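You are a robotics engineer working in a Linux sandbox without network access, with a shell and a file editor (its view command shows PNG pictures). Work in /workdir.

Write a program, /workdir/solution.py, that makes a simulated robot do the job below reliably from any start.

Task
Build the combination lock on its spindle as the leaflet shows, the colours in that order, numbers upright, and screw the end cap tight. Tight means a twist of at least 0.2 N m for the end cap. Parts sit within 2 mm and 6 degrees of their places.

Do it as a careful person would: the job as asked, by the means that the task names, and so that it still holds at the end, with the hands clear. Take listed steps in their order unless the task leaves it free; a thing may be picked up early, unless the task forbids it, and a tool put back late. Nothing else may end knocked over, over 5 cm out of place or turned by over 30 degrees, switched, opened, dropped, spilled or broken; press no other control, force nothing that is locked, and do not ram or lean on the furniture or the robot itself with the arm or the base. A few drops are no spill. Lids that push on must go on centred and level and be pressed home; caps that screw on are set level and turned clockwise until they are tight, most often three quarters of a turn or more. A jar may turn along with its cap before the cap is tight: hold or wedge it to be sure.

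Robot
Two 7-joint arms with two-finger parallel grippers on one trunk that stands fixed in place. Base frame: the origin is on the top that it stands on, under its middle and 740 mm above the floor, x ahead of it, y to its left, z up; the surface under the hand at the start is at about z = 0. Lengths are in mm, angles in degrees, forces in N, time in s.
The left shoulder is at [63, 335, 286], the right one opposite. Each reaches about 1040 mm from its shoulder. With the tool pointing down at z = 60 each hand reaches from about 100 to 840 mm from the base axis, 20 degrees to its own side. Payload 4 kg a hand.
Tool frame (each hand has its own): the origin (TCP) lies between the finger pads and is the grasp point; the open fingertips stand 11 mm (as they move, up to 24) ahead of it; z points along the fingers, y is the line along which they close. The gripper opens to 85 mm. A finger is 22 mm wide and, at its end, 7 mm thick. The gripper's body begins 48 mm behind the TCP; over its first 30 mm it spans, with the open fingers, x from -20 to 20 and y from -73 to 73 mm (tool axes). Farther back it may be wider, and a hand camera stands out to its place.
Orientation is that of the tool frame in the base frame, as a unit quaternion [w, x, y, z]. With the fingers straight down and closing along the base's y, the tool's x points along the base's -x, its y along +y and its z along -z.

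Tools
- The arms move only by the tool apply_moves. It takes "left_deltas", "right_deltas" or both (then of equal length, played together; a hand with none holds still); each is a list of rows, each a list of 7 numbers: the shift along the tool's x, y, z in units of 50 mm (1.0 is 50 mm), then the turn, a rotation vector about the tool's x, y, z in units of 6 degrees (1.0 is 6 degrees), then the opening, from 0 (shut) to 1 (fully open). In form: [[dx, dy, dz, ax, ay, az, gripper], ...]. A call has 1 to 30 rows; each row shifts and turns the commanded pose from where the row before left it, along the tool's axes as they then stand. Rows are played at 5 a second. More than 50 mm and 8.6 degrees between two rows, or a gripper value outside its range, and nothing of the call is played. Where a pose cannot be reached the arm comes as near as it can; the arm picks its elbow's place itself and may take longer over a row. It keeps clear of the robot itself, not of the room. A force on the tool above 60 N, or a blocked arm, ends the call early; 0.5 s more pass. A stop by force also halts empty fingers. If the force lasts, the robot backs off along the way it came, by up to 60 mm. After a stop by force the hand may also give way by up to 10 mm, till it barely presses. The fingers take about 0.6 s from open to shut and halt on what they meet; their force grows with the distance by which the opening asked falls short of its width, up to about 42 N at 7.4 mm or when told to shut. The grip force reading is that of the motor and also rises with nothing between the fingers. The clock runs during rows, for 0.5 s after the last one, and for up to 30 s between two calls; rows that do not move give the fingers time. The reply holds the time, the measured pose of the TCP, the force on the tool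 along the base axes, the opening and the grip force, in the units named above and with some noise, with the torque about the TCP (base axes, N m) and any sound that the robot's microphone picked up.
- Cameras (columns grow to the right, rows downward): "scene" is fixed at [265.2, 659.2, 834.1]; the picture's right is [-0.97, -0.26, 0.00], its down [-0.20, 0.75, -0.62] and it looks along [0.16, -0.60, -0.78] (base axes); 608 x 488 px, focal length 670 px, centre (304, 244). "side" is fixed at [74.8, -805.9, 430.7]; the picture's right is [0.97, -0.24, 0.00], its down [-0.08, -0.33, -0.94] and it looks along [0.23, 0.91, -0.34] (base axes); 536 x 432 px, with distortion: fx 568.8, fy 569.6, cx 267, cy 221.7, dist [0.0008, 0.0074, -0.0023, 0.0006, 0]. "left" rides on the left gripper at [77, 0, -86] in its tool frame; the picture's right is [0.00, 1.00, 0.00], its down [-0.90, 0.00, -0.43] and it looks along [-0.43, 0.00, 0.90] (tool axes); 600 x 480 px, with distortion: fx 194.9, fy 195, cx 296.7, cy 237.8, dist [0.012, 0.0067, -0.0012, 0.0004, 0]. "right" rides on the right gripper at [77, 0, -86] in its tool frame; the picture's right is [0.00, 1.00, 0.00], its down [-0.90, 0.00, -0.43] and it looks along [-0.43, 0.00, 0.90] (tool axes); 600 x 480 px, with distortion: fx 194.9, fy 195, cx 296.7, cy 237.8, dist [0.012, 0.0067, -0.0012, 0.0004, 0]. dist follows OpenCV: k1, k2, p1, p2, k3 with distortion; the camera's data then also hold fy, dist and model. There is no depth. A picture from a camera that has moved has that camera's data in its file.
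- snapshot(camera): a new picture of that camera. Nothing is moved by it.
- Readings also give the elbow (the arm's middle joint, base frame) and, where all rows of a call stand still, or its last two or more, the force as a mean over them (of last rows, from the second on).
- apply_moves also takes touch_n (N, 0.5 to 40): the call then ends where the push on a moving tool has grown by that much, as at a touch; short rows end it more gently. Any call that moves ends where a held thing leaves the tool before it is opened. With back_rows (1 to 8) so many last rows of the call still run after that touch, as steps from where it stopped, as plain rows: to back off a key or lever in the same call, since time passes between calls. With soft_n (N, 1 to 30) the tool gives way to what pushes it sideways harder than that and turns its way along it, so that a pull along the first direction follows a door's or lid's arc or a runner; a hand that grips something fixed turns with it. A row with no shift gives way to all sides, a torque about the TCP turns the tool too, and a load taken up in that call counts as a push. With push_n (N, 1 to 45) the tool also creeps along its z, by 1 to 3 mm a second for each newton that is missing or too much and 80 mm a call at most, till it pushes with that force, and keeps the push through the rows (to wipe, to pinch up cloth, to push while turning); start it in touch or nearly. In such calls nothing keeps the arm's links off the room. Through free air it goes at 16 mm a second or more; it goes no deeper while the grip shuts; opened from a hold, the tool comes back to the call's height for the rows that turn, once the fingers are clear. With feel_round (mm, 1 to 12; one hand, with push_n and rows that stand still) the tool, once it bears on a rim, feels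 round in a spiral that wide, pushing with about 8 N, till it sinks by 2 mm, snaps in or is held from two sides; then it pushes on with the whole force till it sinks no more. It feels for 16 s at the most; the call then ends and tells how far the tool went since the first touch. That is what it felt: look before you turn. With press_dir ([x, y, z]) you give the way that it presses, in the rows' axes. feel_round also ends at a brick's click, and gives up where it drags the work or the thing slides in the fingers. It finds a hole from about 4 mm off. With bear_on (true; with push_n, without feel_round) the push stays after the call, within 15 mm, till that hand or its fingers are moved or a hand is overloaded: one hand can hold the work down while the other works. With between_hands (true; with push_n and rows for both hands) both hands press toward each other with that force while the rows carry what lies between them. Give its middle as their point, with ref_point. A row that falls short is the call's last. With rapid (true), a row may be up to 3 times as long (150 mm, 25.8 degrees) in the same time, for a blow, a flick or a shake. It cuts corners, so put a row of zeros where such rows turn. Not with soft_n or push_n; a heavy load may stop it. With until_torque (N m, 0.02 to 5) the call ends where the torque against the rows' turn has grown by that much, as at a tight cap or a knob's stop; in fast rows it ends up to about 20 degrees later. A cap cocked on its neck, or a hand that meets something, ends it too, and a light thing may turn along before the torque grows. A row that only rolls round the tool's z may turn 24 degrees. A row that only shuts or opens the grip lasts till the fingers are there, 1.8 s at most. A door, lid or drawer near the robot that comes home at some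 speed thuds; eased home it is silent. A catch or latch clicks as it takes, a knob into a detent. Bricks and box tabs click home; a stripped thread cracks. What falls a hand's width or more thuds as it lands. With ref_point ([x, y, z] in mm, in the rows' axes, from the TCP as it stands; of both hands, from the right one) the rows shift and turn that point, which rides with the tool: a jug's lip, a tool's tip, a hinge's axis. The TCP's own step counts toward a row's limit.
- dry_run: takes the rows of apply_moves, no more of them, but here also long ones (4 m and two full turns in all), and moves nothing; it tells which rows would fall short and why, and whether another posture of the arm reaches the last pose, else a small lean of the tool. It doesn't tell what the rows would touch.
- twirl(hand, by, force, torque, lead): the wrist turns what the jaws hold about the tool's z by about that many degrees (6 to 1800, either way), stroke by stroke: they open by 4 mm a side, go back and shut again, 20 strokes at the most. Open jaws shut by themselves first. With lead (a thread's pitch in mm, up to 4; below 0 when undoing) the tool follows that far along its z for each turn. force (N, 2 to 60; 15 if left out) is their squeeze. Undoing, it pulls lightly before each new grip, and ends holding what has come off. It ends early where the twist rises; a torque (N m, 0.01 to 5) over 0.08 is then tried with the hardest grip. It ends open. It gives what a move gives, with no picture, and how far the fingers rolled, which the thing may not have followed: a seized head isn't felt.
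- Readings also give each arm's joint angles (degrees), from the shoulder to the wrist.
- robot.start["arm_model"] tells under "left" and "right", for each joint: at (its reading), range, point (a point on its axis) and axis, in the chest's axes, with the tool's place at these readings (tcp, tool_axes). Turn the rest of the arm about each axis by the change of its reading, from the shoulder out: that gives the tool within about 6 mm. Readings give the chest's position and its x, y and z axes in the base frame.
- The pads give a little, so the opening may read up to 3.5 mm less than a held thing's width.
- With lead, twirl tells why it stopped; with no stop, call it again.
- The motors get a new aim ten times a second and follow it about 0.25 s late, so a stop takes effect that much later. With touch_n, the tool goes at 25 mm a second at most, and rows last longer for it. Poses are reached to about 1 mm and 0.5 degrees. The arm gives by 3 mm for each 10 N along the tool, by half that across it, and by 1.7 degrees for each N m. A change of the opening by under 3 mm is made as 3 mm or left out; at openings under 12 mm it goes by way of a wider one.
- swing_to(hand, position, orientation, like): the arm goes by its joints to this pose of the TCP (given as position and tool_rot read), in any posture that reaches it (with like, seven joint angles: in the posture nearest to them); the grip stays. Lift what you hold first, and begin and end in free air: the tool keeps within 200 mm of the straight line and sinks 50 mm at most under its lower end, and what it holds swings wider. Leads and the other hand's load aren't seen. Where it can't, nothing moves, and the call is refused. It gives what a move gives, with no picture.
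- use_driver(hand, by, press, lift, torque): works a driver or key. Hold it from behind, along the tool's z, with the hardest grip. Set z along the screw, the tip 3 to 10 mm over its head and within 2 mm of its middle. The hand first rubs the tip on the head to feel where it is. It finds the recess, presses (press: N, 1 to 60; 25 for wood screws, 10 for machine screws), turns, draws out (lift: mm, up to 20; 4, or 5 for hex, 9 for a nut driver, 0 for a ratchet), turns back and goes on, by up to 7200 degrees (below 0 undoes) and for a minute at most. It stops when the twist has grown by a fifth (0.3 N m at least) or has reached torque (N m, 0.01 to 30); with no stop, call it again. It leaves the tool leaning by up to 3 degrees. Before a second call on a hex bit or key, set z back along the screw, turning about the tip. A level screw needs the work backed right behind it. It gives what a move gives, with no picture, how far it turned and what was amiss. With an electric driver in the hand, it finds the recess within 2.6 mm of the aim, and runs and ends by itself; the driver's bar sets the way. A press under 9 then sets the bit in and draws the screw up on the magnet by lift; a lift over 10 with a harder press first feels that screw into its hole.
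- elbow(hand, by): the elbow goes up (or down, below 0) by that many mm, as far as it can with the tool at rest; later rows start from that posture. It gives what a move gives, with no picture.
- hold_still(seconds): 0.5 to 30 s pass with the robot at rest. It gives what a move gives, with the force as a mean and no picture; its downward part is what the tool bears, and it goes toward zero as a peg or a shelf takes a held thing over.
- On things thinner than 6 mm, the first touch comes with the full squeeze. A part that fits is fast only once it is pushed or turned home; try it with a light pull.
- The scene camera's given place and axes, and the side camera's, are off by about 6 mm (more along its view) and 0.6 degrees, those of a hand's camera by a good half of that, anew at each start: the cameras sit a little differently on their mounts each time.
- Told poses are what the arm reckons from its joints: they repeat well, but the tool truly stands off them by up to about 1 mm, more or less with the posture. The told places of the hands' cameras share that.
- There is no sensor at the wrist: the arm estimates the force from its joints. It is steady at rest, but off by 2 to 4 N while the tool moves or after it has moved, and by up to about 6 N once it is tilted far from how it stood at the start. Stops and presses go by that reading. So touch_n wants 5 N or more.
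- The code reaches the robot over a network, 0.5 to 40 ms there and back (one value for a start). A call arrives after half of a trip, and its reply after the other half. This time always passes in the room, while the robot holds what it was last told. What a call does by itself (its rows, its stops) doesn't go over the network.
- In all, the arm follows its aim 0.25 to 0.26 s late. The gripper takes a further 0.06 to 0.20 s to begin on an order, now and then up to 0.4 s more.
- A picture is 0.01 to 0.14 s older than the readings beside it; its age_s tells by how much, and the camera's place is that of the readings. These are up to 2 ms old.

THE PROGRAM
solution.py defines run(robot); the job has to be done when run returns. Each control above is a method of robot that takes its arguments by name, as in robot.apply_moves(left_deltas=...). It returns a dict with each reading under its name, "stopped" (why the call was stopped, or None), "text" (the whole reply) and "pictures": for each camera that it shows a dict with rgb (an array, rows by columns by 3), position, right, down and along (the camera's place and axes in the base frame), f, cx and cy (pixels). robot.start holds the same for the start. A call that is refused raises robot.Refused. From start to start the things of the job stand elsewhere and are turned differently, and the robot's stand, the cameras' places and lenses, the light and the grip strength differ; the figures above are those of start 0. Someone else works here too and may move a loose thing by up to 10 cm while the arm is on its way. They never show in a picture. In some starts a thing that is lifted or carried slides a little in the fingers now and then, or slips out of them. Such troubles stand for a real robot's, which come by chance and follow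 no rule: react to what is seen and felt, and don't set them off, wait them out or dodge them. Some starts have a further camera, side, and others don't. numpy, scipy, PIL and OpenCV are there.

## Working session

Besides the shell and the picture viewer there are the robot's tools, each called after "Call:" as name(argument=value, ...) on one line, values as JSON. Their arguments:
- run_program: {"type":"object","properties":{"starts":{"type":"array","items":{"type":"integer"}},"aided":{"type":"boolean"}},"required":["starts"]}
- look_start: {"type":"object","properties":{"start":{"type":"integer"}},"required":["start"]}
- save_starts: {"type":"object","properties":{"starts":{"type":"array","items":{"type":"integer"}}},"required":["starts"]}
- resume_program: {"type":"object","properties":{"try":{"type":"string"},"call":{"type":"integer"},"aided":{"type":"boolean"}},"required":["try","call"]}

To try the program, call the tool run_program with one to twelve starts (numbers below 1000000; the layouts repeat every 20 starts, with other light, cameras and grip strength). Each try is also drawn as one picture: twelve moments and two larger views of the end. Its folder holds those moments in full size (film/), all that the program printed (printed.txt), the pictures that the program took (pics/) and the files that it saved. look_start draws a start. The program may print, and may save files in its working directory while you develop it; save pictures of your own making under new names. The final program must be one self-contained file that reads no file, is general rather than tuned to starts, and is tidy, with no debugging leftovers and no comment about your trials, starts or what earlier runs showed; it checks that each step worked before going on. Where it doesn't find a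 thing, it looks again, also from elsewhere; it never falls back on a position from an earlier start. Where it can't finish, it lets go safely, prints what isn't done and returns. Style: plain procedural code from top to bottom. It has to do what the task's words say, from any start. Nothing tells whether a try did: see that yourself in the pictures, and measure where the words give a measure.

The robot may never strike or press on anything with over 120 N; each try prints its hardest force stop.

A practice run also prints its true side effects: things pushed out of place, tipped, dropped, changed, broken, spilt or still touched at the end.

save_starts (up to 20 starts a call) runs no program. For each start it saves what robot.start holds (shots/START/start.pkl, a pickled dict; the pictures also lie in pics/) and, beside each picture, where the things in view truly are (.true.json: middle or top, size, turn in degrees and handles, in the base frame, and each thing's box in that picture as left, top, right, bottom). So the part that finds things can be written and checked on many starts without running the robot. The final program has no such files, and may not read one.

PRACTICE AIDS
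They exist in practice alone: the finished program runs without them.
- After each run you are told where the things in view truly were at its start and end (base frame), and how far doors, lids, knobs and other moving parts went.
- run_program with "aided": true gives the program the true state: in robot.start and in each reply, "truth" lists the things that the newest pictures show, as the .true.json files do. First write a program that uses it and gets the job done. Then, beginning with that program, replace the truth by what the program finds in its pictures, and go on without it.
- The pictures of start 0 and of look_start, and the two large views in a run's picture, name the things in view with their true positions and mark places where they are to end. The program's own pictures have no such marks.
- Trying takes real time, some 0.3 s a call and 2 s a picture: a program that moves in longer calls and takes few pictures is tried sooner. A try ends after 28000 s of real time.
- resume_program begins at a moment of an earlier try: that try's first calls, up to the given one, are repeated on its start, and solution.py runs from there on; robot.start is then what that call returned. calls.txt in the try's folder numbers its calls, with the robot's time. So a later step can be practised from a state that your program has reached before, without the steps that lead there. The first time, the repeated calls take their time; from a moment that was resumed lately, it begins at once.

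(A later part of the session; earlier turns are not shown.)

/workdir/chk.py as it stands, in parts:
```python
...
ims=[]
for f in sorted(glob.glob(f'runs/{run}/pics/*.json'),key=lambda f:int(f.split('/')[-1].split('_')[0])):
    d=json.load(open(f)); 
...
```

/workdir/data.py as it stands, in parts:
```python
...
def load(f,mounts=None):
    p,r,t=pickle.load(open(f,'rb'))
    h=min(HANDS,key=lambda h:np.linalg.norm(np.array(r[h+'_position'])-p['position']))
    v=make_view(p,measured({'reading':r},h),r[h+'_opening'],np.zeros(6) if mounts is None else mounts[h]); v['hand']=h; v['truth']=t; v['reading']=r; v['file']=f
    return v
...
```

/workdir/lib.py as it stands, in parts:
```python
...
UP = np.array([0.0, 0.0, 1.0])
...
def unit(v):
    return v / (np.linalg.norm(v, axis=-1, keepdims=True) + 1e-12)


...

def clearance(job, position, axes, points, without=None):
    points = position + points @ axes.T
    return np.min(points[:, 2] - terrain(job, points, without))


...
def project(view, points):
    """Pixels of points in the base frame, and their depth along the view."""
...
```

View /workdir/v/a.png

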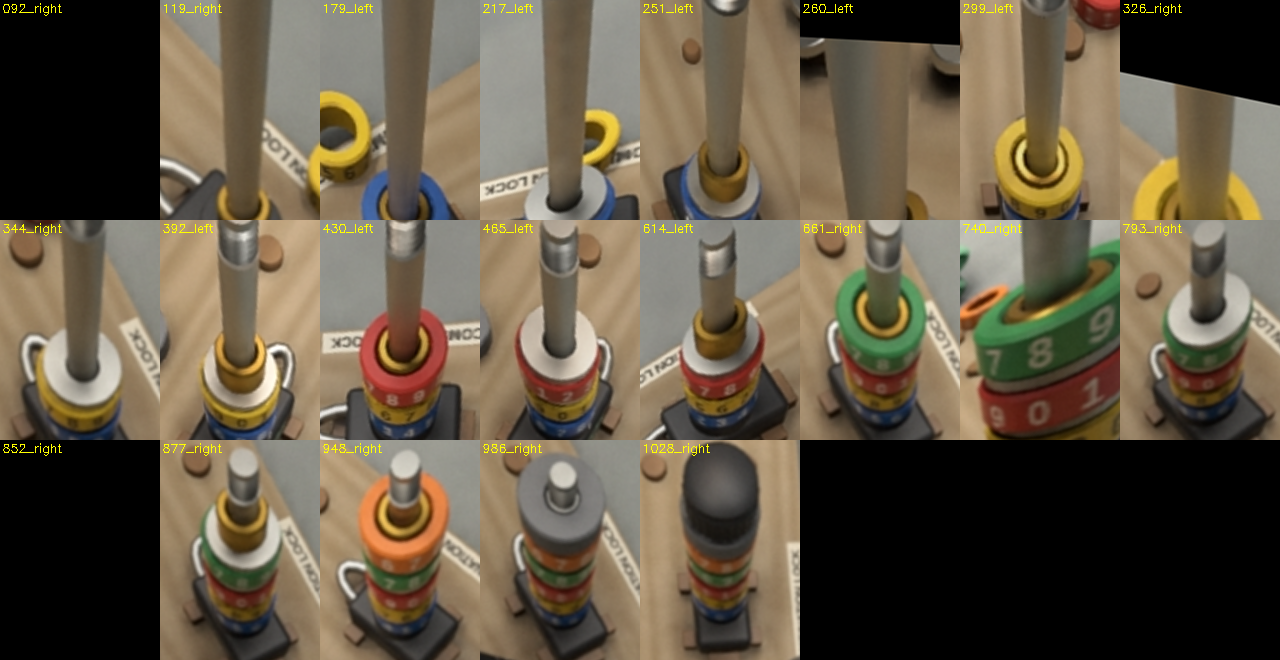

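Call:
run_program(starts=[51,52,53,54,55])

```text
start 51: the program ran to its end; ended at 1204 s after 914 calls; force stops 0; side effects: none; picture: runs/035_start51/film.png
truly, at the start (base frame, mm): code hub middle [197.0, 53.0, 10.0], turned 80.0 degrees; blue number ring middle [199.0, -231.0, 11.0], turned 94.0 degrees; spacer ring middle [395.0, 209.0, 19.0], turned -90.0 degrees; code hub middle [217.0, -40.0, 15.0], turned -158.0 degrees; yellow number ring middle [292.0, -327.0, 15.0], turned 121.0 degrees; spacer ring middle [395.0, 141.0, 19.0], turned -90.0 degrees; code hub middle [362.0, 275.0, 15.0], turned 171.0 degrees; red number ring middle [202.0, 119.0, 12.0], turned -162.0 degrees; spacer ring middle [395.0, 73.0, 19.0], turned -90.0 degrees; code hub middle [337.0, 198.0, 15.0], turned -135.0 degrees; green number ring middle [375.0, -278.0, 15.0], turned -170.0 degrees; spacer ring middle [395.0, 5.0, 19.0], turned -90.0 degrees; code hub middle [268.0, 118.0, 15.0], turned 74.0 degrees; orange number ring middle [255.0, -218.0, 15.0], turned -90.0 degrees; reset collar middle [454.0, 138.0, 15.0], turned 51.0 degrees; end cap middle [422.0, -127.0, 19.0], turned 5.0 degrees
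truly, at the end (base frame, mm): code hub middle [284.0, -30.0, 111.0], turned 145.0 degrees; blue number ring middle [284.0, -31.0, 49.0], turned 150.0 degrees; spacer ring middle [285.0, -31.0, 88.0], turned -83.0 degrees; code hub middle [285.0, -30.0, 49.0], turned -149.0 degrees; yellow number ring middle [284.0, -31.0, 65.0], turned 145.0 degrees; spacer ring middle [284.0, -30.0, 57.0], turned -150.0 degrees; code hub middle [285.0, -30.0, 96.0], turned 85.0 degrees; red number ring middle [284.0, -31.0, 80.0], turned 157.0 degrees; spacer ring middle [284.0, -30.0, 72.0], turned -157.0 degrees; code hub middle [284.0, -30.0, 80.0], turned -180.0 degrees; green number ring middle [286.0, -30.0, 96.0], turned -115.0 degrees; spacer ring middle [285.0, -31.0, 104.0], turned -56.0 degrees; code hub middle [284.0, -30.0, 65.0], turned 115.0 degrees; orange number ring middle [284.0, -30.0, 111.0], turned -93.0 degrees; reset collar middle [285.0, -31.0, 123.0], turned -25.0 degrees; end cap middle [285.0, -30.0, 138.0], turned 38.0 degrees
The spacer slipped out of the fingers.
The spacer slipped out of the fingers.

start 52: the program ran to its end; ended at 1161 s after 882 calls; force stops 0; side effects: none; picture: runs/035_start52/film.png
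truly, at the start (base frame, mm): code hub middle [121.0, 120.0, 6.0], turned -95.0 degrees; blue number ring middle [410.0, -207.0, 15.0], turned 27.0 degrees; spacer ring middle [395.0, 259.0, 19.0], turned -90.0 degrees; code hub middle [231.0, -10.0, 15.0], turned 34.0 degrees; yellow number ring middle [299.0, -236.0, 15.0], turned -113.0 degrees; spacer ring middle [395.0, 191.0, 19.0], turned -90.0 degrees; code hub middle [217.0, 180.0, 15.0], turned 176.0 degrees; red number ring middle [230.0, 55.0, 15.0], turned -178.0 degrees; spacer ring middle [395.0, 123.0, 19.0], turned -90.0 degrees; code hub middle [243.0, 271.0, 15.0], turned -109.0 degrees; green number ring middle [312.0, 185.0, 15.0], turned -16.0 degrees; spacer ring middle [395.0, 55.0, 19.0], turned -90.0 degrees; code hub middle [274.0, 322.0, 15.0], turned 167.0 degrees; orange number ring middle [201.0, -141.0, 12.0], turned 83.0 degrees; reset collar middle [455.0, 110.0, 15.0], turned -83.0 degrees; end cap middle [342.0, -127.0, 19.0], turned -79.0 degrees
truly, at the end (base frame, mm): code hub middle [285.0, 20.0, 65.0], turned -59.0 degrees; blue number ring middle [284.0, 21.0, 49.0], turned 79.0 degrees; spacer ring middle [284.0, 20.0, 88.0], turned -146.0 degrees; code hub middle [285.0, 20.0, 49.0], turned 45.0 degrees; yellow number ring middle [284.0, 20.0, 65.0], turned -99.0 degrees; spacer ring middle [284.0, 20.0, 73.0], turned -131.0 degrees; code hub middle [284.0, 20.0, 80.0], turned -170.0 degrees; red number ring middle [284.0, 21.0, 80.0], turned 176.0 degrees; spacer ring middle [284.0, 20.0, 57.0], turned -130.0 degrees; code hub middle [284.0, 20.0, 96.0], turned -120.0 degrees; green number ring middle [285.0, 20.0, 96.0], turned -41.0 degrees; spacer ring middle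 [284.0, 21.0, 104.0], turned 168.0 degrees; code hub middle [284.0, 20.0, 111.0], turned 159.0 degrees; orange number ring middle [284.0, 21.0, 111.0], turned 118.0 degrees; reset collar middle [284.0, 20.0, 123.0], turned -141.0 degrees; end cap middle [285.0, 20.0, 138.0], turned -60.0 degrees
The spacer was not picked up; trying again.
The spacer is not to be had where it was seen; looking again.

start 53: the program ran to its end; ended at 1304 s after 1024 calls; force stops 0; side effects: none; picture: runs/035_start53/film.png
truly, at the start (base frame, mm): code hub middle [331.0, -174.0, 15.0], turned 72.0 degrees; blue number ring middle [363.0, -316.0, 15.0], turned -65.0 degrees; spacer ring middle [395.0, 160.0, 19.0], turned -90.0 degrees; code hub middle [221.0, 246.0, 6.0], turned -149.0 degrees; yellow number ring middle [234.0, -375.0, 15.0], turned -176.0 degrees; spacer ring middle [395.0, 92.0, 19.0], turned -90.0 degrees; code hub middle [428.0, 222.0, 15.0], turned 60.0 degrees; red number ring middle [200.0, -117.0, 12.0], turned 89.0 degrees; spacer ring middle [395.0, 24.0, 19.0], turned -90.0 degrees; code hub middle [304.0, -23.0, 15.0], turned 92.0 degrees; green number ring middle [311.0, -237.0, 15.0], turned 88.0 degrees; spacer ring middle [395.0, -44.0, 19.0], turned -90.0 degrees; code hub middle [319.0, 241.0, 6.0], turned -120.0 degrees; orange number ring middle [216.0, -232.0, 15.0], turned -178.0 degrees; reset collar middle [447.0, -294.0, 15.0], turned 57.0 degrees; end cap middle [372.0, -255.0, 19.0], turned 38.0 degrees
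truly, at the end (base frame, mm): code hub middle [284.0, -80.0, 80.0], turned 94.0 degrees; blue number ring middle [286.0, -81.0, 49.0], turned -29.0 degrees; spacer ring middle [285.0, -80.0, 57.0], turned -160.0 degrees; code hub middle [284.0, -81.0, 111.0], turned -134.0 degrees; yellow number ring middle [283.0, -81.0, 65.0], turned -126.0 degrees; spacer ring middle [285.0, -80.0, 73.0], turned -167.0 degrees; code hub middle [285.0, -80.0, 65.0], turned 10.0 degrees; red number ring middle [284.0, -81.0, 80.0], turned 95.0 degrees; spacer ring middle [285.0, -80.0, 104.0], turned -169.0 degrees; code hub middle [285.0, -80.0, 49.0], turned 32.0 degrees; green number ring middle [284.0, -80.0, 96.0], turned 92.0 degrees; spacer ring middle [285.0, -81.0, 88.0], turned -54.0 degrees; code hub middle [284.0, -80.0, 96.0], turned 159.0 degrees; orange number ring middle [283.0, -81.0, 111.0], turned -180.0 degrees; reset collar middle [285.0, -80.0, 123.0], turned 67.0 degrees; end cap middle [284.0, -80.0, 138.0], turned 110.0 degrees
The collar is not to be had where it was seen; looking again.
The collar slipped out of the fingers.
The cap slipped out of the fingers.

start 54: the program ran to its end; ended at 1259 s after 1015 calls; force stops 0; side effects: none; picture: runs/035_start54/film.png
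truly, at the start (base frame, mm): code hub middle [236.0, 28.0, 15.0], turned -77.0 degrees; blue number ring middle [391.0, -366.0, 15.0], turned 124.0 degrees; spacer ring middle [395.0, 110.0, 19.0], turned -90.0 degrees; code hub middle [217.0, 83.0, 15.0], turned 113.0 degrees; yellow number ring middle [198.0, -263.0, 11.0], turned 168.0 degrees; spacer ring middle [395.0, 42.0, 19.0], turned -90.0 degrees; code hub middle [195.0, 159.0, 6.0], turned 34.0 degrees; red number ring middle [225.0, -175.0, 15.0], turned -113.0 degrees; spacer ring middle [395.0, -26.0, 19.0], turned -90.0 degrees; code hub middle [195.0, -107.0, 6.0], turned -85.0 degrees; green number ring middle [283.0, -390.0, 15.0], turned -165.0 degrees; spacer ring middle [395.0, -94.0, 19.0], turned -90.0 degrees; code hub middle [320.0, 197.0, 6.0], turned -16.0 degrees; orange number ring middle [367.0, -430.0, 15.0], turned -66.0 degrees; reset collar middle [465.0, -112.0, 14.0], turned -14.0 degrees; end cap middle [423.0, -224.0, 19.0], turned -73.0 degrees
truly, at the end (base frame, mm): code hub middle [285.0, -131.0, 49.0], turned -86.0 degrees; blue number ring middle [284.0, -131.0, 49.0], turned 173.0 degrees; spacer ring middle [284.0, -131.0, 57.0], turned -149.0 degrees; code hub middle [285.0, -130.0, 65.0], turned 122.0 degrees; yellow number ring middle [285.0, -131.0, 65.0], turned -167.0 degrees; spacer ring middle [285.0, -131.0, 88.0], turned -115.0 degrees; code hub middle [285.0, -130.0, 80.0], turned 12.0 degrees; red number ring middle [285.0, -131.0, 80.0], turned -106.0 degrees; spacer ring middle [285.0, -130.0, 104.0], turned -119.0 degrees; code hub middle [285.0, -130.0, 111.0], turned -84.0 degrees; green number ring middle [286.0, -130.0, 96.0], turned -107.0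 degrees; spacer ring middle [285.0, -131.0, 73.0], turned -50.0 degrees; code hub middle [285.0, -131.0, 96.0], turned -114.0 degrees; orange number ring middle [287.0, -130.0, 111.0], turned -5.0 degrees; reset collar middle [285.0, -130.0, 123.0], turned -16.0 degrees; end cap middle [286.0, -130.0, 138.0], turned 12.0 degrees
The spacer did not go on; laying it down to take it anew.
The cap is not to be had where it was seen; looking again.

start 55: the program ran to its end; ended at 1108 s after 824 calls; force stops 0; side effects: none; picture: runs/035_start55/film.png
truly, at the start (base frame, mm): code hub middle [221.0, -272.0, 15.0], turned -163.0 degrees; blue number ring middle [269.0, -260.0, 15.0], turned 101.0 degrees; spacer ring middle [395.0, 210.0, 19.0], turned -90.0 degrees; code hub middle [222.0, 74.0, 15.0], turned -83.0 degrees; yellow number ring middle [402.0, -309.0, 15.0], turned -111.0 degrees; spacer ring middle [395.0, 142.0, 19.0], turned -90.0 degrees; code hub middle [308.0, 212.0, 15.0], turned -52.0 degrees; red number ring middle [205.0, -72.0, 13.0], turned -67.0 degrees; spacer ring middle [395.0, 74.0, 19.0], turned -90.0 degrees; code hub middle [309.0, 39.0, 15.0], turned 2.0 degrees; green number ring middle [333.0, -283.0, 15.0], turned -83.0 degrees; spacer ring middle [395.0, 6.0, 19.0], turned -90.0 degrees; code hub middle [231.0, 198.0, 15.0], turned -47.0 degrees; orange number ring middle [201.0, -213.0, 12.0], turned -91.0 degrees; reset collar middle [426.0, -71.0, 15.0], turned -70.0 degrees; end cap middle [438.0, -229.0, 19.0], turned 105.0 degrees
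truly, at the end (base frame, mm): code hub middle [285.0, -31.0, 111.0], turned -151.0 degrees; blue number ring middle [284.0, -31.0, 49.0], turned 113.0 degrees; spacer ring middle [284.0, -31.0, 88.0], turned -150.0 degrees; code hub middle [285.0, -31.0, 65.0], turned -69.0 degrees; yellow number ring middle [285.0, -31.0, 65.0], turned -54.0 degrees; spacer ring middle [284.0, -31.0, 57.0], turned -149.0 degrees; code hub middle [285.0, -31.0, 96.0], turned -95.0 degrees; red number ring middle [285.0, -31.0, 80.0], turned -77.0 degrees; spacer ring middle [284.0, -31.0, 73.0], turned -158.0 degrees; code hub middle [285.0, -31.0, 49.0], turned -45.0 degrees; green number ring middle [285.0, -32.0, 96.0], turned -43.0 degrees; spacer ring middle [285.0, -31.0, 104.0], turned -57.0 degrees; code hub middle [285.0, -31.0, 80.0], turned -47.0 degrees; orange number ring middle [285.0, -31.0, 111.0], turned -79.0 degrees; reset collar middle [285.0, -31.0, 123.0], turned -95.0 degrees; end cap middle [285.0, -30.0, 138.0], turned 96.0 degrees
The hub is not to be had where it was seen; looking again.
```

```bash
cd /workdir && cat > chk2.py <<'EOF'
import sys,glob,json,cv2,numpy as np
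from lib import *
runs={'034_start46':(285,-130),'034_start47':(285,-130),'034_start48':(235,-131),'034_start49':(235,20),'034_start50':(235,-30),
'035_start51':(285,-30),'035_start52':(285,20),'035_start53':(285,-80),'035_start54':(285,-130),'035_start55':(285,-31)}
out=[]
for run,(x,y) in runs.items():
    best=[]
    for f in sorted(glob.glob(f'runs/{run}/pics/*.json'),key=lambda f:int(f.split('/')[-1].split('_')[0])):
        d=json.load(open(f))
        if 'scene' in f or 'side' in f: continue
        P=np.array(d['position']); F=np.column_stack([d['right'],d['down'],d['along']])
        l=(np.array([x,y,95.])-P)@F
        if not(80<abs(l[0])<150 and np.linalg.norm(l)<235 and l[2]>60 and abs(l[1])<60): continue
        best.append((f,d,P,F))
    f,d,P,F=best[-2]
    v=dict(position=P,frame=F,f=d['f'],fy=d.get('fy',d['f']),cx=d['cx'],cy=d['cy'],dist=d.get('dist',np.zeros(5)))
    c=np.array([x,y,88.]); a=unit(c-P); r=unit(np.cross(a,UP)); u=np.cross(r,a)
    gx,gy=np.meshgrid(np.linspace(-28,28,280),np.linspace(48,-42,450))
    pts=c+gx[...,None]*r+gy[...,None]*u
    cu,cw,_=project(v,pts)
    im=cv2.remap(cv2.imread(f[:-5]+'.png'),np.float32(cu),np.float32(cw),cv2.INTER_CUBIC)
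    cv2.putText(im,run[4:],(2,14),0,.5,(0,255,255)); out.append(im)
cv2.imwrite('v/a.png',np.vstack([np.hstack(out[:5]),np.hstack(out[5:])]))
EOF
python3 chk2.py; ls runs/035_start55; grep -n "TIGHT_TORQUE" solution.py
```

```text
calls.txt
film
film.png
pics
printed.txt
solution.py
56:THREAD_PITCH, TIGHT_TORQUE = 1.5, 0.32
1581:                rolled = twirl(job, hand, 1, torque=TIGHT_TORQUE)
```

View /workdir/v/a.png

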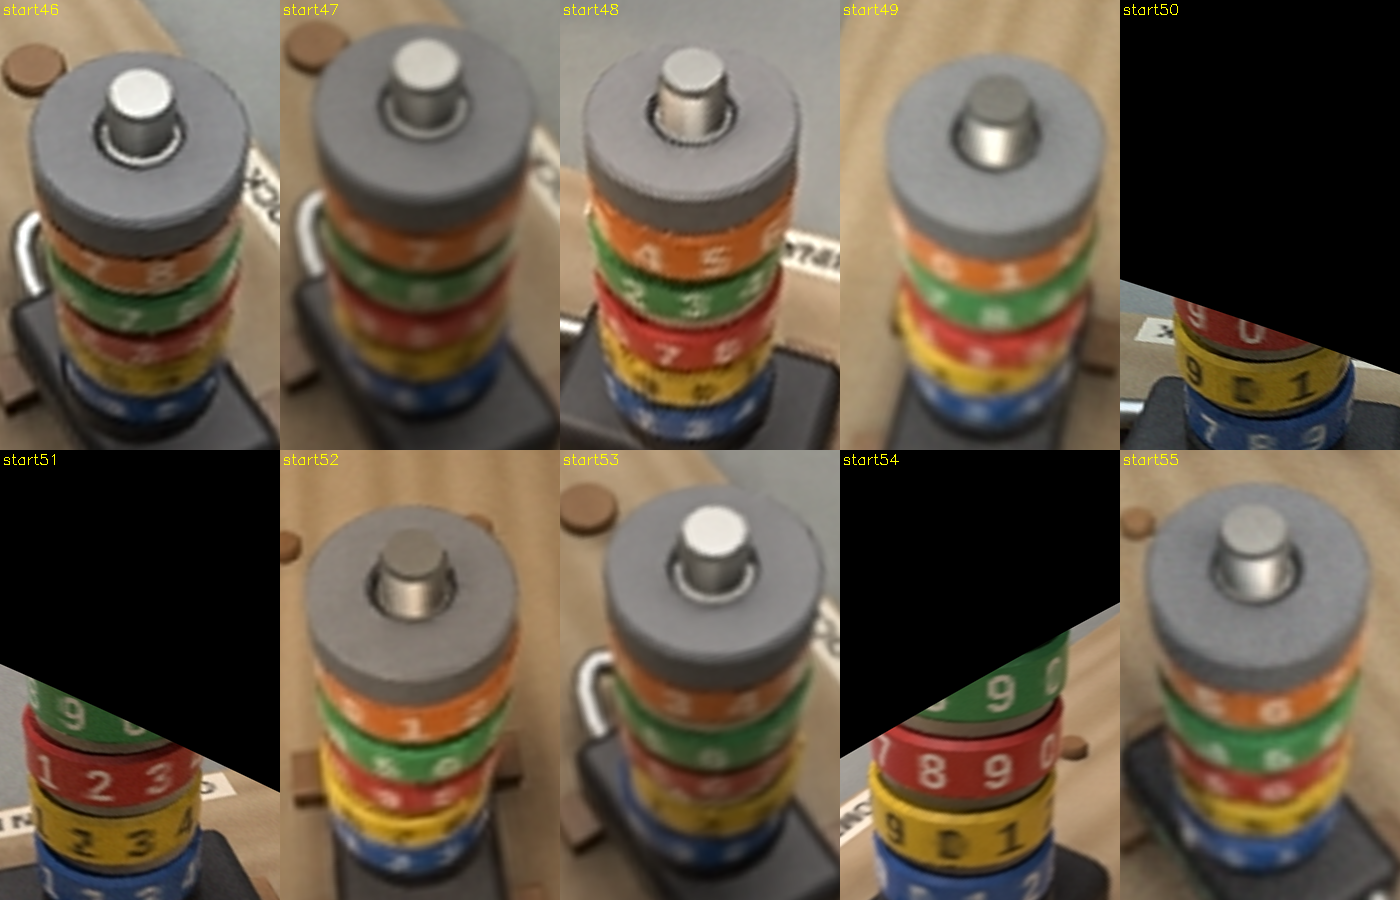

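```bash
cd /workdir && sed -n 1370,1628p solution.py
```

```text
    return first(job, part, hands) or second(job, part, hands)


def choose(job, name):
    """The part of this name that is best taken next, and the plan for it."""
    plans = [(part, plan_for(job, part, HANDS)) for part in job["parts"] if part["name"] == name]
    return max([(part, plan) for part, plan in plans if plan], default=(None, None),
               key=lambda choice: choice[1]["score"] + 60 * min(choice[0]["score"], 0.55))


def fetch(job, name):
    """Get a part of this name into a hand, level and ready for the spindle.

    Returns the hand, the part and its centre in the tool's axes."""
    last_sweep = job["sweeps"] + 8
    for _ in range(24):
        if job["sweeps"] > last_sweep:
            break
        part, plan = choose(job, name)
        if part is None:
            if not any(known["name"] == name for known in job["parts"]):
                job["refuted"] = job["refuted"][1:]
            survey(job)
            continue
        hand = plan["hand"]
        park(job, other(hand))
        set_opening(job, hand, open_width(part))
        if part.get("attempts", 0) > 5 or not examine(job, hand, part, plan["pose"]):
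            print(f"The {title(name)} is not to be had where it was seen; looking again.")
            job["refuted"].append(part)
            survey(job)
            continue
        best = plan_for(job, part, [hand])
        part["attempts"] = part.get("attempts", 0) + 1
        if best is None or best["score"] < min(plan["score"] - 15, 10):
            job["failed"].append(best or plan)
        elif "drag" in best:
            print(f"The {title(name)} cannot be gripped where it lies; drawing it into the open.")
            drag(job, part, best)
        elif best["direct"] and part["kind"] == "ring" and is_upside_down(job, hand, part, best["pose"]):
            part["axis"] = -UP
        else:
            held = take(job, part, best)
            if held is None:
                print(f"The {title(name)} was not picked up; trying again.")
                job["failed"].append(best)
            elif best["direct"]:
                return hand, part, held
            else:
                set_down(job, hand, part, held, best["level lean"])
    raise Unfinished(f"the {title(name)} could not be found or picked up")


# ---------------------------------------------------------------- building the lock

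def fit_tip(job, view):
    """The middle of the spindle's end face in a view from above, and how well it was matched.

    The rim of the topmost part on the spindle is matched along with it."""
    outline = tube_outline(TIP_RADIUS, 0, -0.01, 0)
    if job["top kind"]:
        outer, _, _, top = OUTLINES[job["top kind"]]
        level = job["stack top"] - SHAPES[job["top kind"]][2] / 2 + top - TIP_Z
        outline = joined(outline, tube_outline(outer, 0, level - 0.01, level))
    starts = job["tip"] + np.array([np.zeros(3)] + around(2.0) + around(4.0, 12) + around(6.0, 16))
    centres, _, scores = align(outline, starts, [np.eye(3)] * len(starts), [view], (2, 1.5, 1.5),
                               (4, 4, 0.05, 0.5, 0.5, 0.05))
    return centres[np.argmax(scores)], scores.max()


def take_aim(job, hand, part, held):
    """Hold the part beside the spindle, with the camera over the tip, and measure both in one picture.

    Returns the pose in which the part's underside is centred on the tip, or None if that cannot be found."""
    outer, _, height = SHAPES[part["kind"]]
    lean = work_lean(part)
    for axes in spindle_axes(job, hand, lean)[:3]:
        beside = job["tip"] + UP * (height / 2 + 12) - level_way(heading_of(axes)) * (outer + 9 if lean else 68)
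        arrived = go(job, hand, beside - axes @ held, axes)
        if not holds(job, hand, part):
            break
        if arrived:
            view = look(job, hand)
            position, axes = measured(job, hand)
            guess = dict(part, centre=view["tool"][0] + axes @ held, axis=UP)
            centre, _, score = refit([view], guess, (2, 2, 0.5, 1, 1, 1), [np.zeros(3)] + around(2.0) + around(4.5, 10))
            tip, tip_score = fit_tip(job, view)
            if min(score, tip_score) > 0.25:
                job["tip"] = np.append(tip[:2], TIP_Z)
                return position + tip - centre + UP * height / 2, axes
    return None


def sink(job, hand, aim, axes, level, pushes):
    """Lower the held part until its underside is at this level or it meets something. Returns the level reached."""
    for _ in range(pushes):
        now = TIP_Z + measured(job, hand)[0][2] - aim[2]
        levels = [z for z in SHOULDER_Z + np.arange(2.0, -4.0, -1.0) if level < z < now] + [level]  # gently past it
        arrived = follow(job, hand, [(aim + UP * (z - TIP_Z), axes) for z in levels], step=2.5, touch_n=6)
        if arrived or is_empty(job, hand):
            break
    return TIP_Z + measured(job, hand)[0][2] - aim[2]


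def thread(job, hand, part, aim, axes, start, goal, slack, nudges):
    """Slide the held part down the spindle from one level to another, trying a little to each side where it catches.

    Returns the level reached."""
    level, pushes = start, 1 if part["kind"] == "spacer" else 2  # a second push could tip a thin part in the fingers
    for nudge in [np.zeros(3)] + nudges:
        here = measured(job, hand)[0]
        if here[2] < aim[2] + start - TIP_Z - 1:
            start = level + 3
            shift(job, hand, UP * 3)
        settle(job, hand, aim + nudge + UP * (start - TIP_Z), axes)
        level = sink(job, hand, aim + nudge, axes, goal, pushes)
        if level < goal + slack or is_empty(job, hand):
            break
    return level


def withdraw(job, hand, part):
    set_opening(job, hand, open_width(part))
    shift(job, hand, UP * max(0.0, TIP_Z + 48 - measured(job, hand)[0][2]), step=15.0)


def level_on_spindle(job, hand, part, seat):
    """The level at which slanted views show the part's underside on the spindle, or None if it is not there."""
    height = SHAPES[part["kind"]][2]
    guess = dict(part, centre=np.append(job["tip"][:2], seat + height / 2), axis=UP)
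    sights = [UP]
    for _ in range(3):
        view = look_closely(job, hand, guess, sights, measured(job, hand), "stack")
        sights.append(view["position"] - guess["centre"])
        across = unit(np.cross(UP, sights[-1]))
        offsets = [UP * rise + across * aside for rise in np.arange(0, TIP_Z - seat, 3) for aside in (-3, 0, 3)]
        centre, _, score = refit([view], guess, (0.7, 0.7, 4, 2, 2, 2), offsets)
        if score > 0.33 and name_by_colour([view], dict(guess, centre=centre, score=score)) == part["name"]:
            return centre[2] - height / 2
    return None


def grip_on_spindle(job, hand, part, level):
    """Take hold again of a part that hangs on the spindle above its seat. Returns its centre in the tool's axes."""
    hanging = dict(part, centre=np.append(job["tip"][:2], level + SHAPES[part["kind"]][2] / 2), axis=UP)
    heading = heading_of(spindle_axes(job, hand, WORK_LEAN)[0])
    position, axes = grasp_pose(job, hanging, hand_points(open_width(part)), heading, WORK_LEAN, 0.0)
    if go(job, hand, position + UP * (TIP_Z + 15 - level), axes):
        if follow(job, hand, [(position, axes)], step=3.0, touch_n=8):
            set_opening(job, hand, 0.0)
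    return (hanging["centre"] - position) @ axes


def fit(job, name, seat):
    """Fetch a part and slide it down the spindle onto its seat."""
    for _ in range(7):
        hand, part, held = fetch(job, name)
        lean = work_lean(part)
        aim = take_aim(job, hand, part, held)
        if aim is not None:
            goal = max(seat + (4.5 if name == "spacer" else 0.3), 0.0 if lean else 70.0)
            nudges = around(0.8) + around(1.6) + around(2.4, 10)
            short = thread(job, hand, part, *aim, TIP_Z + 8, goal, 3.0, nudges) - goal
            if short < 6 or not holds(job, hand, part):
                felt_seat = short < 3 and holds(job, hand, part)
                withdraw(job, hand, part)
                level = level_on_spindle(job, hand, part, seat)
                if felt_seat if level is None else level < seat + 5:
                    job["stack top"], job["top kind"] = seat + SHAPES[part["kind"]][2], part["kind"]
                    return
                if level is not None:
                    held, lean = grip_on_spindle(job, hand, part, level), WORK_LEAN
        put_back(job, hand, part, held, lean)
    raise Unfinished(f"the {title(name)} could not be put on the spindle")


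def put_back(job, hand, part, held, lean):
    """After a failed attempt, lift the part off the spindle and lay it on the board, or look for it if it is lost."""
    if holds(job, hand, part):
        shift(job, hand, UP * max(15.0, TIP_Z + 48 - measured(job, hand)[0][2]), step=4.0)
    if holds(job, hand, part):
        print(f"The {title(part['name'])} did not go on; laying it down to take it anew.")
        set_down(job, hand, part, held, lean)
    else:
        print(f"The {title(part['name'])} slipped out of the fingers.")
        withdraw(job, hand, part)
        survey(job)


def twirl(job, hand, way, **options):
    """Turn the cap one way until the wrist stops. Returns how far the fingers rolled."""
    rolled = 0.0
    for _ in range(4):
        job["reading"] = job["robot"].twirl(hand=hand, by=1800 * way, force=15, lead=THREAD_PITCH * way, **options)
        rolled += abs(job["reading"].get("fingers rolled", 0.0))
        if job["reading"]["stopped"]:
            break
    return rolled


def screw_cap(job):
    """Set the cap on the spindle's thread and turn it until it is tight."""
    for _ in range(5):
        hand, part, held = fetch(job, "cap")
        found = take_aim(job, hand, part, held)
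        if found is not None:
            aim, axes = found
            top = thread(job, hand, part, aim + 9 * axes[:, 1], axes, TIP_Z + 8, TIP_Z - 6, 0.0, [])
            shift(job, hand, UP * 6)
            level = thread(job, hand, part, aim, axes, top + 5, top - 10, 7.8, around(1.5) + around(3.0, 10))
            if level < top - 2.2 and holds(job, hand, part):
                rolled = twirl(job, hand, 1, torque=TIGHT_TORQUE)
                if "torque asked" in (job["reading"]["stopped"] or "") and rolled > 600:
                    withdraw(job, hand, part)
                    if level_on_spindle(job, hand, part, job["stack top"]) is not None:
                        return
                else:
                    twirl(job, hand, -1)
                    set_opening(job, hand, 0.0)
        put_back(job, hand, part, held, 0.0)
    raise Unfinished("the cap could not be screwed tight")


def stack_of(colours):
    """The parts in the order of the leaflet, each with the level of its seat."""
    steps, level = [], SEAT_Z
    for colour in colours:
        steps += [("hub", level), (colour, level), ("spacer", level + 12.2)]
        level += 15.5
    return steps[:-1] + [("collar", steps[-1][1])]


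def let_go(job, hand):
    """Set down whatever the hand still holds."""
    if job["grip"][hand] == 0 and not is_empty(job, hand):
        shift(job, hand, UP * (BOARD_TOP + 24 - measured(job, hand)[0][2]), step=4.0, touch_n=6)
        set_opening(job, hand, job["reading"][hand + "_opening"] + 13)
        shift(job, hand, UP * 100, step=15.0)


def run(robot):
    job = begin(robot)
    job["to fit"] = [name for name, _ in stack_of(HUES)] + ["cap"]
    try:
        while "tip" not in job and job["sweeps"] < 3:
            survey(job)
        if "tip" not in job:
            raise Unfinished("the board with the lock was not found")
        steps = stack_of(read_leaflet(job))
        job["to fit"] = [name for name, _ in steps] + ["cap"]
        for name, seat in steps:
            fit(job, name, seat)
            job["to fit"].remove(name)
        screw_cap(job)
    except (Unfinished, robot.Refused) as trouble:
        print(f"Not done: {trouble}. Still to fit: {', '.join(map(title, job['to fit']))}.")
    for hand in HANDS:
        let_go(job, hand)
        park(job, hand)
```

```bash
cd /workdir && cat > chk3.py <<'EOF'
import sys,glob,json,cv2,numpy as np
from lib import *
runs={'034_start46':(285,-130.5),'034_start47':(285.5,-130),'034_start48':(236,-131),'034_start49':(235.5,20.5),'034_start50':(235.5,-30),
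'035_start51':(284.5,-30.5),'035_start52':(284,20.5),'035_start53':(284,-80.5),'035_start54':(285,-130.5),'035_start55':(285,-31)}
levels=[(49,110),(64.5,25),(80,177),(95.7,72),(111.2,12)]
rows=[]
for run,(x,y) in runs.items():
    best=[(0,np.zeros((90,250,3),np.uint8))]*5
    for f in glob.glob(f'runs/{run}/pics/*.json'):
        d=json.load(open(f))
        if 'scene' in f or 'side' in f: continue
        P=np.array(d['position']); F=np.column_stack([d['right'],d['down'],d['along']])
        v=dict(position=P,frame=F,f=d['f'],fy=d.get('fy',d['f']),cx=d['cx'],cy=d['cy'],dist=d.get('dist',np.zeros(5)))
        img=None
        for i,(z,hue) in enumerate(levels):
            c=np.array([x,y,z]); a0=np.arctan2(P[1]-y,P[0]-x)
            A,Z=np.meshgrid(a0+np.radians(np.linspace(-60,60,250)),np.linspace(8,-8,90))
            pts=c+np.stack([18.9*np.cos(A),18.9*np.sin(A),Z],-1)
            u,w,dep=project(v,pts[::22,::31])
            if dep.min()<20 or u.min()<0 or w.min()<0 or u.max()>599 or w.max()>479: continue
            res=np.hypot(u[0,4]-u[-1,4],w[0,4]-w[-1,4])
            if res<=best[i][0]: continue
            if img is None: img=cv2.imread(f[:-5]+'.png')
            u,w,_=project(v,pts)
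            s=cv2.remap(img,np.float32(u),np.float32(w),cv2.INTER_CUBIC)
            h=cv2.cvtColor(s[25:65],cv2.COLOR_BGR2HSV).astype(int)
            ok=(np.abs((h[...,0]-hue+90)%180-90)<(15 if hue in(110,72) else 6))&(h[...,1]>120)
            if ok.mean()>0.6: best[i]=(res,s)
    row=np.hstack([np.pad(b[1],((2,2),(2,2),(0,0))) for b in best]); cv2.putText(row,run[-2:],(2,14),0,.5,(255,255,255),2); rows.append(row)
cv2.imwrite('v/a.png',np.vstack(rows))
EOF
python3 chk3.py
```

```text
(no output)
```

View /workdir/v/a.png

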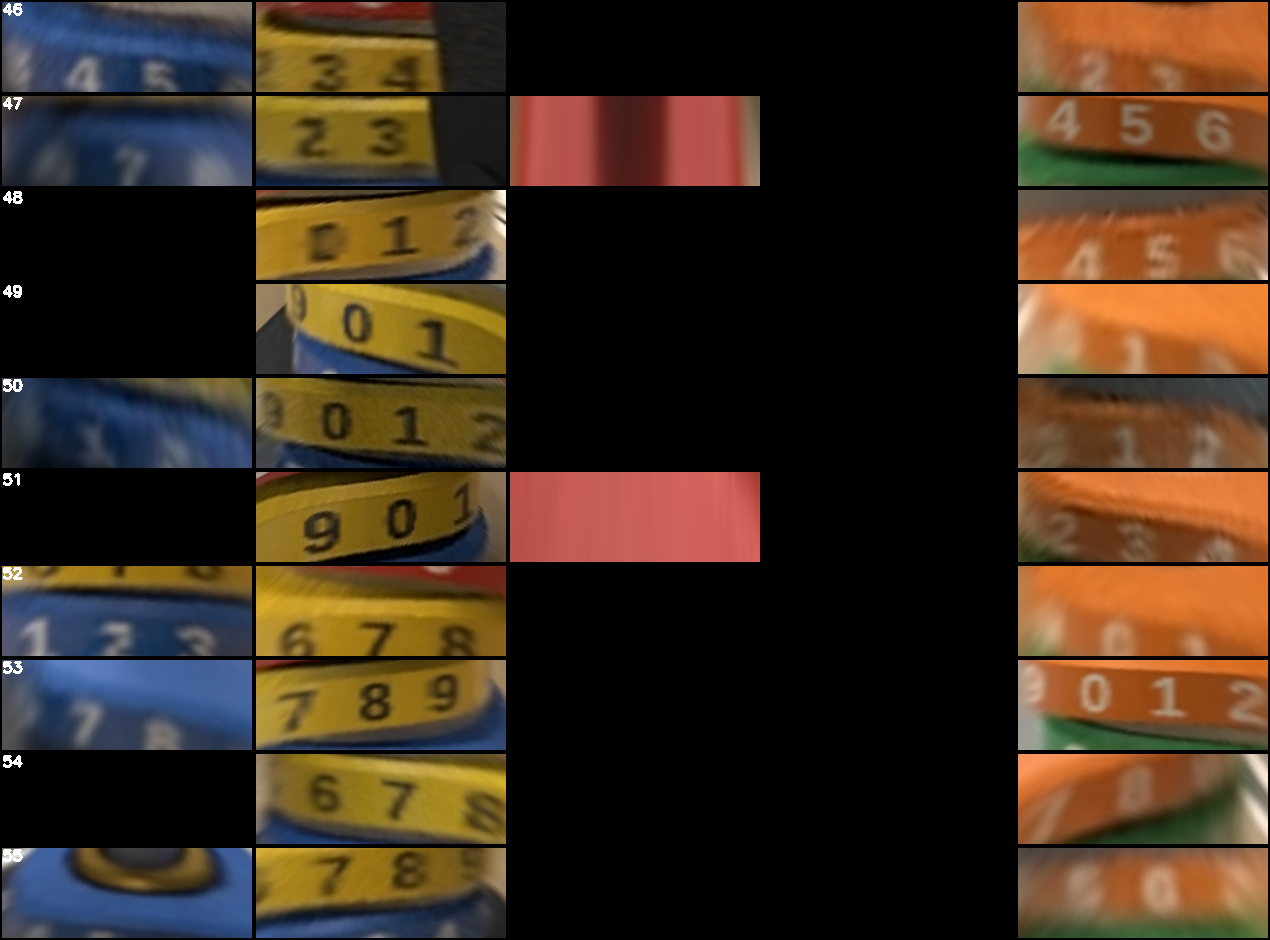

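```bash
cd /workdir && cmp solution.py runs/035_start55/solution.py && cmp solution.py runs/034_start46/solution.py && echo same; grep -n -i -E "open\(|truth|pickle|imwrite|np\.load|np\.save|import |trial|debug|start [0-9]" solution.py; grep -n "#" solution.py | grep -v "##\|+#" | cut -c1-170
```

```text
same
3:import itertools
5:import cv2
6:import numpy as np
7:from scipy.spatial.transform import Rotation
14:# Edges of an open finger pad that its camera sees, with y counted from the pad's face.
19:# Outer radius, bore radius and height of the kit's parts, in mm.
22:# The parts' corners are rounded: outer radius, bore radius, foot and top of the tubes that their outlines match.
25:# Hues of the number rings and the board's tint, in the terms of shades().
28:# The numbers that run round a ring.
46:# The lock's body, its nest and its shackle: corners from the spindle along the board's axes, and top.
49:# Near views: the tool's leans, where the thing may lie in the tool's axes, and the slant wanted of the line of sight.
64:# ---------------------------------------------------------------- geometry
129:# ---------------------------------------------------------------- room for the hand
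211:# ---------------------------------------------------------------- arms
403:# ---------------------------------------------------------------- pictures
464:# ---------------------------------------------------------------- fitting outlines to edges
600:# ---------------------------------------------------------------- finding things
640:    if kind == "spacer":  # it does not stand on its rim, and seen edge on it matches any straight edge
660:        if kind in ("spacer", "collar") and axes is flat:  # their bore fits the spacers' stands
847:    if part["kind"] in ("ring", "hub"):  # glare washes their colours out in places
853:        least = 0.5 if 45 < hue < 120 and part["score"] < 0.55 else 0.36  # wood and brass have these hues too
856:    aslant = 25 < tilt_of(part["axis"]) < 75  # then steel mirrors the wood
983:# ---------------------------------------------------------------- looking about
1101:# ---------------------------------------------------------------- taking hold of parts
1125:    least = -1.0 if part["kind"] == "spacer" else 1.5  # the fingertips ride over a spacer unless they brush the ground
1165:    if part["kind"] == "spacer" and not work_lean(part):  # off its stand, only level fingertips get a hold on it
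1423:# ---------------------------------------------------------------- building the lock
1467:        levels = [z for z in SHOULDER_Z + np.arange(2.0, -4.0, -1.0) if level < z < now] + [level]  # gently past it
1478:    level, pushes = start, 1 if part["kind"] == "spacer" else 2  # a second push could tip a thin part in the fingers
```

```bash
cd /workdir && python3 - <<'EOF'
s=open('chk3.py').read()
s=s.replace("levels=[(49,110),(64.5,25),(80,177),(95.7,72),(111.2,12)]","levels=[(49,108),(49,108),(80,0),(80,0),(95.7,70),(95.7,70)]")
s=s.replace("*5\n","*6\n").replace("(90,250,3)","(96,210,3)").replace("linspace(-60,60,250)","linspace(-55,55,210)").replace("linspace(8,-8,90)","linspace(10,-12,96)").replace("pts[::22,::31]","pts[::23,::26]")
s=s.replace("if res<=best[i][0]: continue","slant=np.degrees(np.arctan2(np.hypot(P[0]-x,P[1]-y)-19,P[2]-z))\n            if res<=best[i][0] or slant<25 or (i%2 and res==best[i-1][0]): continue")
s=s.replace("<(15 if hue in(110,72) else 6))&(h[...,1]>120)","<(18 if hue else 7))&(h[...,1]>80)").replace("ok.mean()>0.6","ok.mean()>0.4")
s=s.replace("if ok.mean()>0.4: best[i]=(res,s)","if ok.mean()>0.4:\n                if i%2==0 and best[i][0]>best[i+1][0]: best[i+1]=best[i]\n                best[i]=(res,s)")
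open('chk3.py','w').write(s)
EOF
python3 chk3.py
```

```text
(no output)
```

View /workdir/v/a.png

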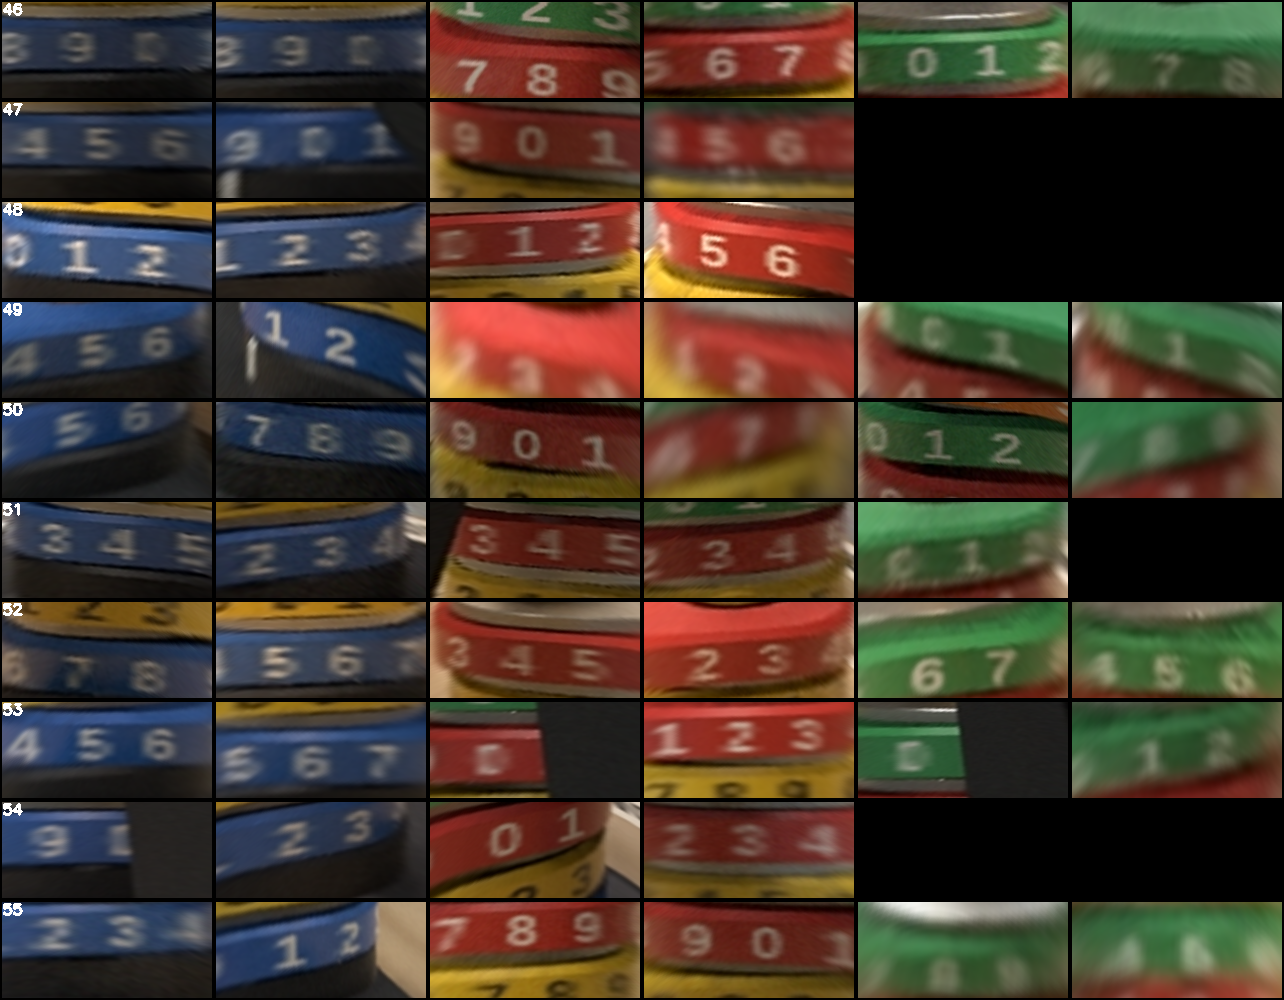

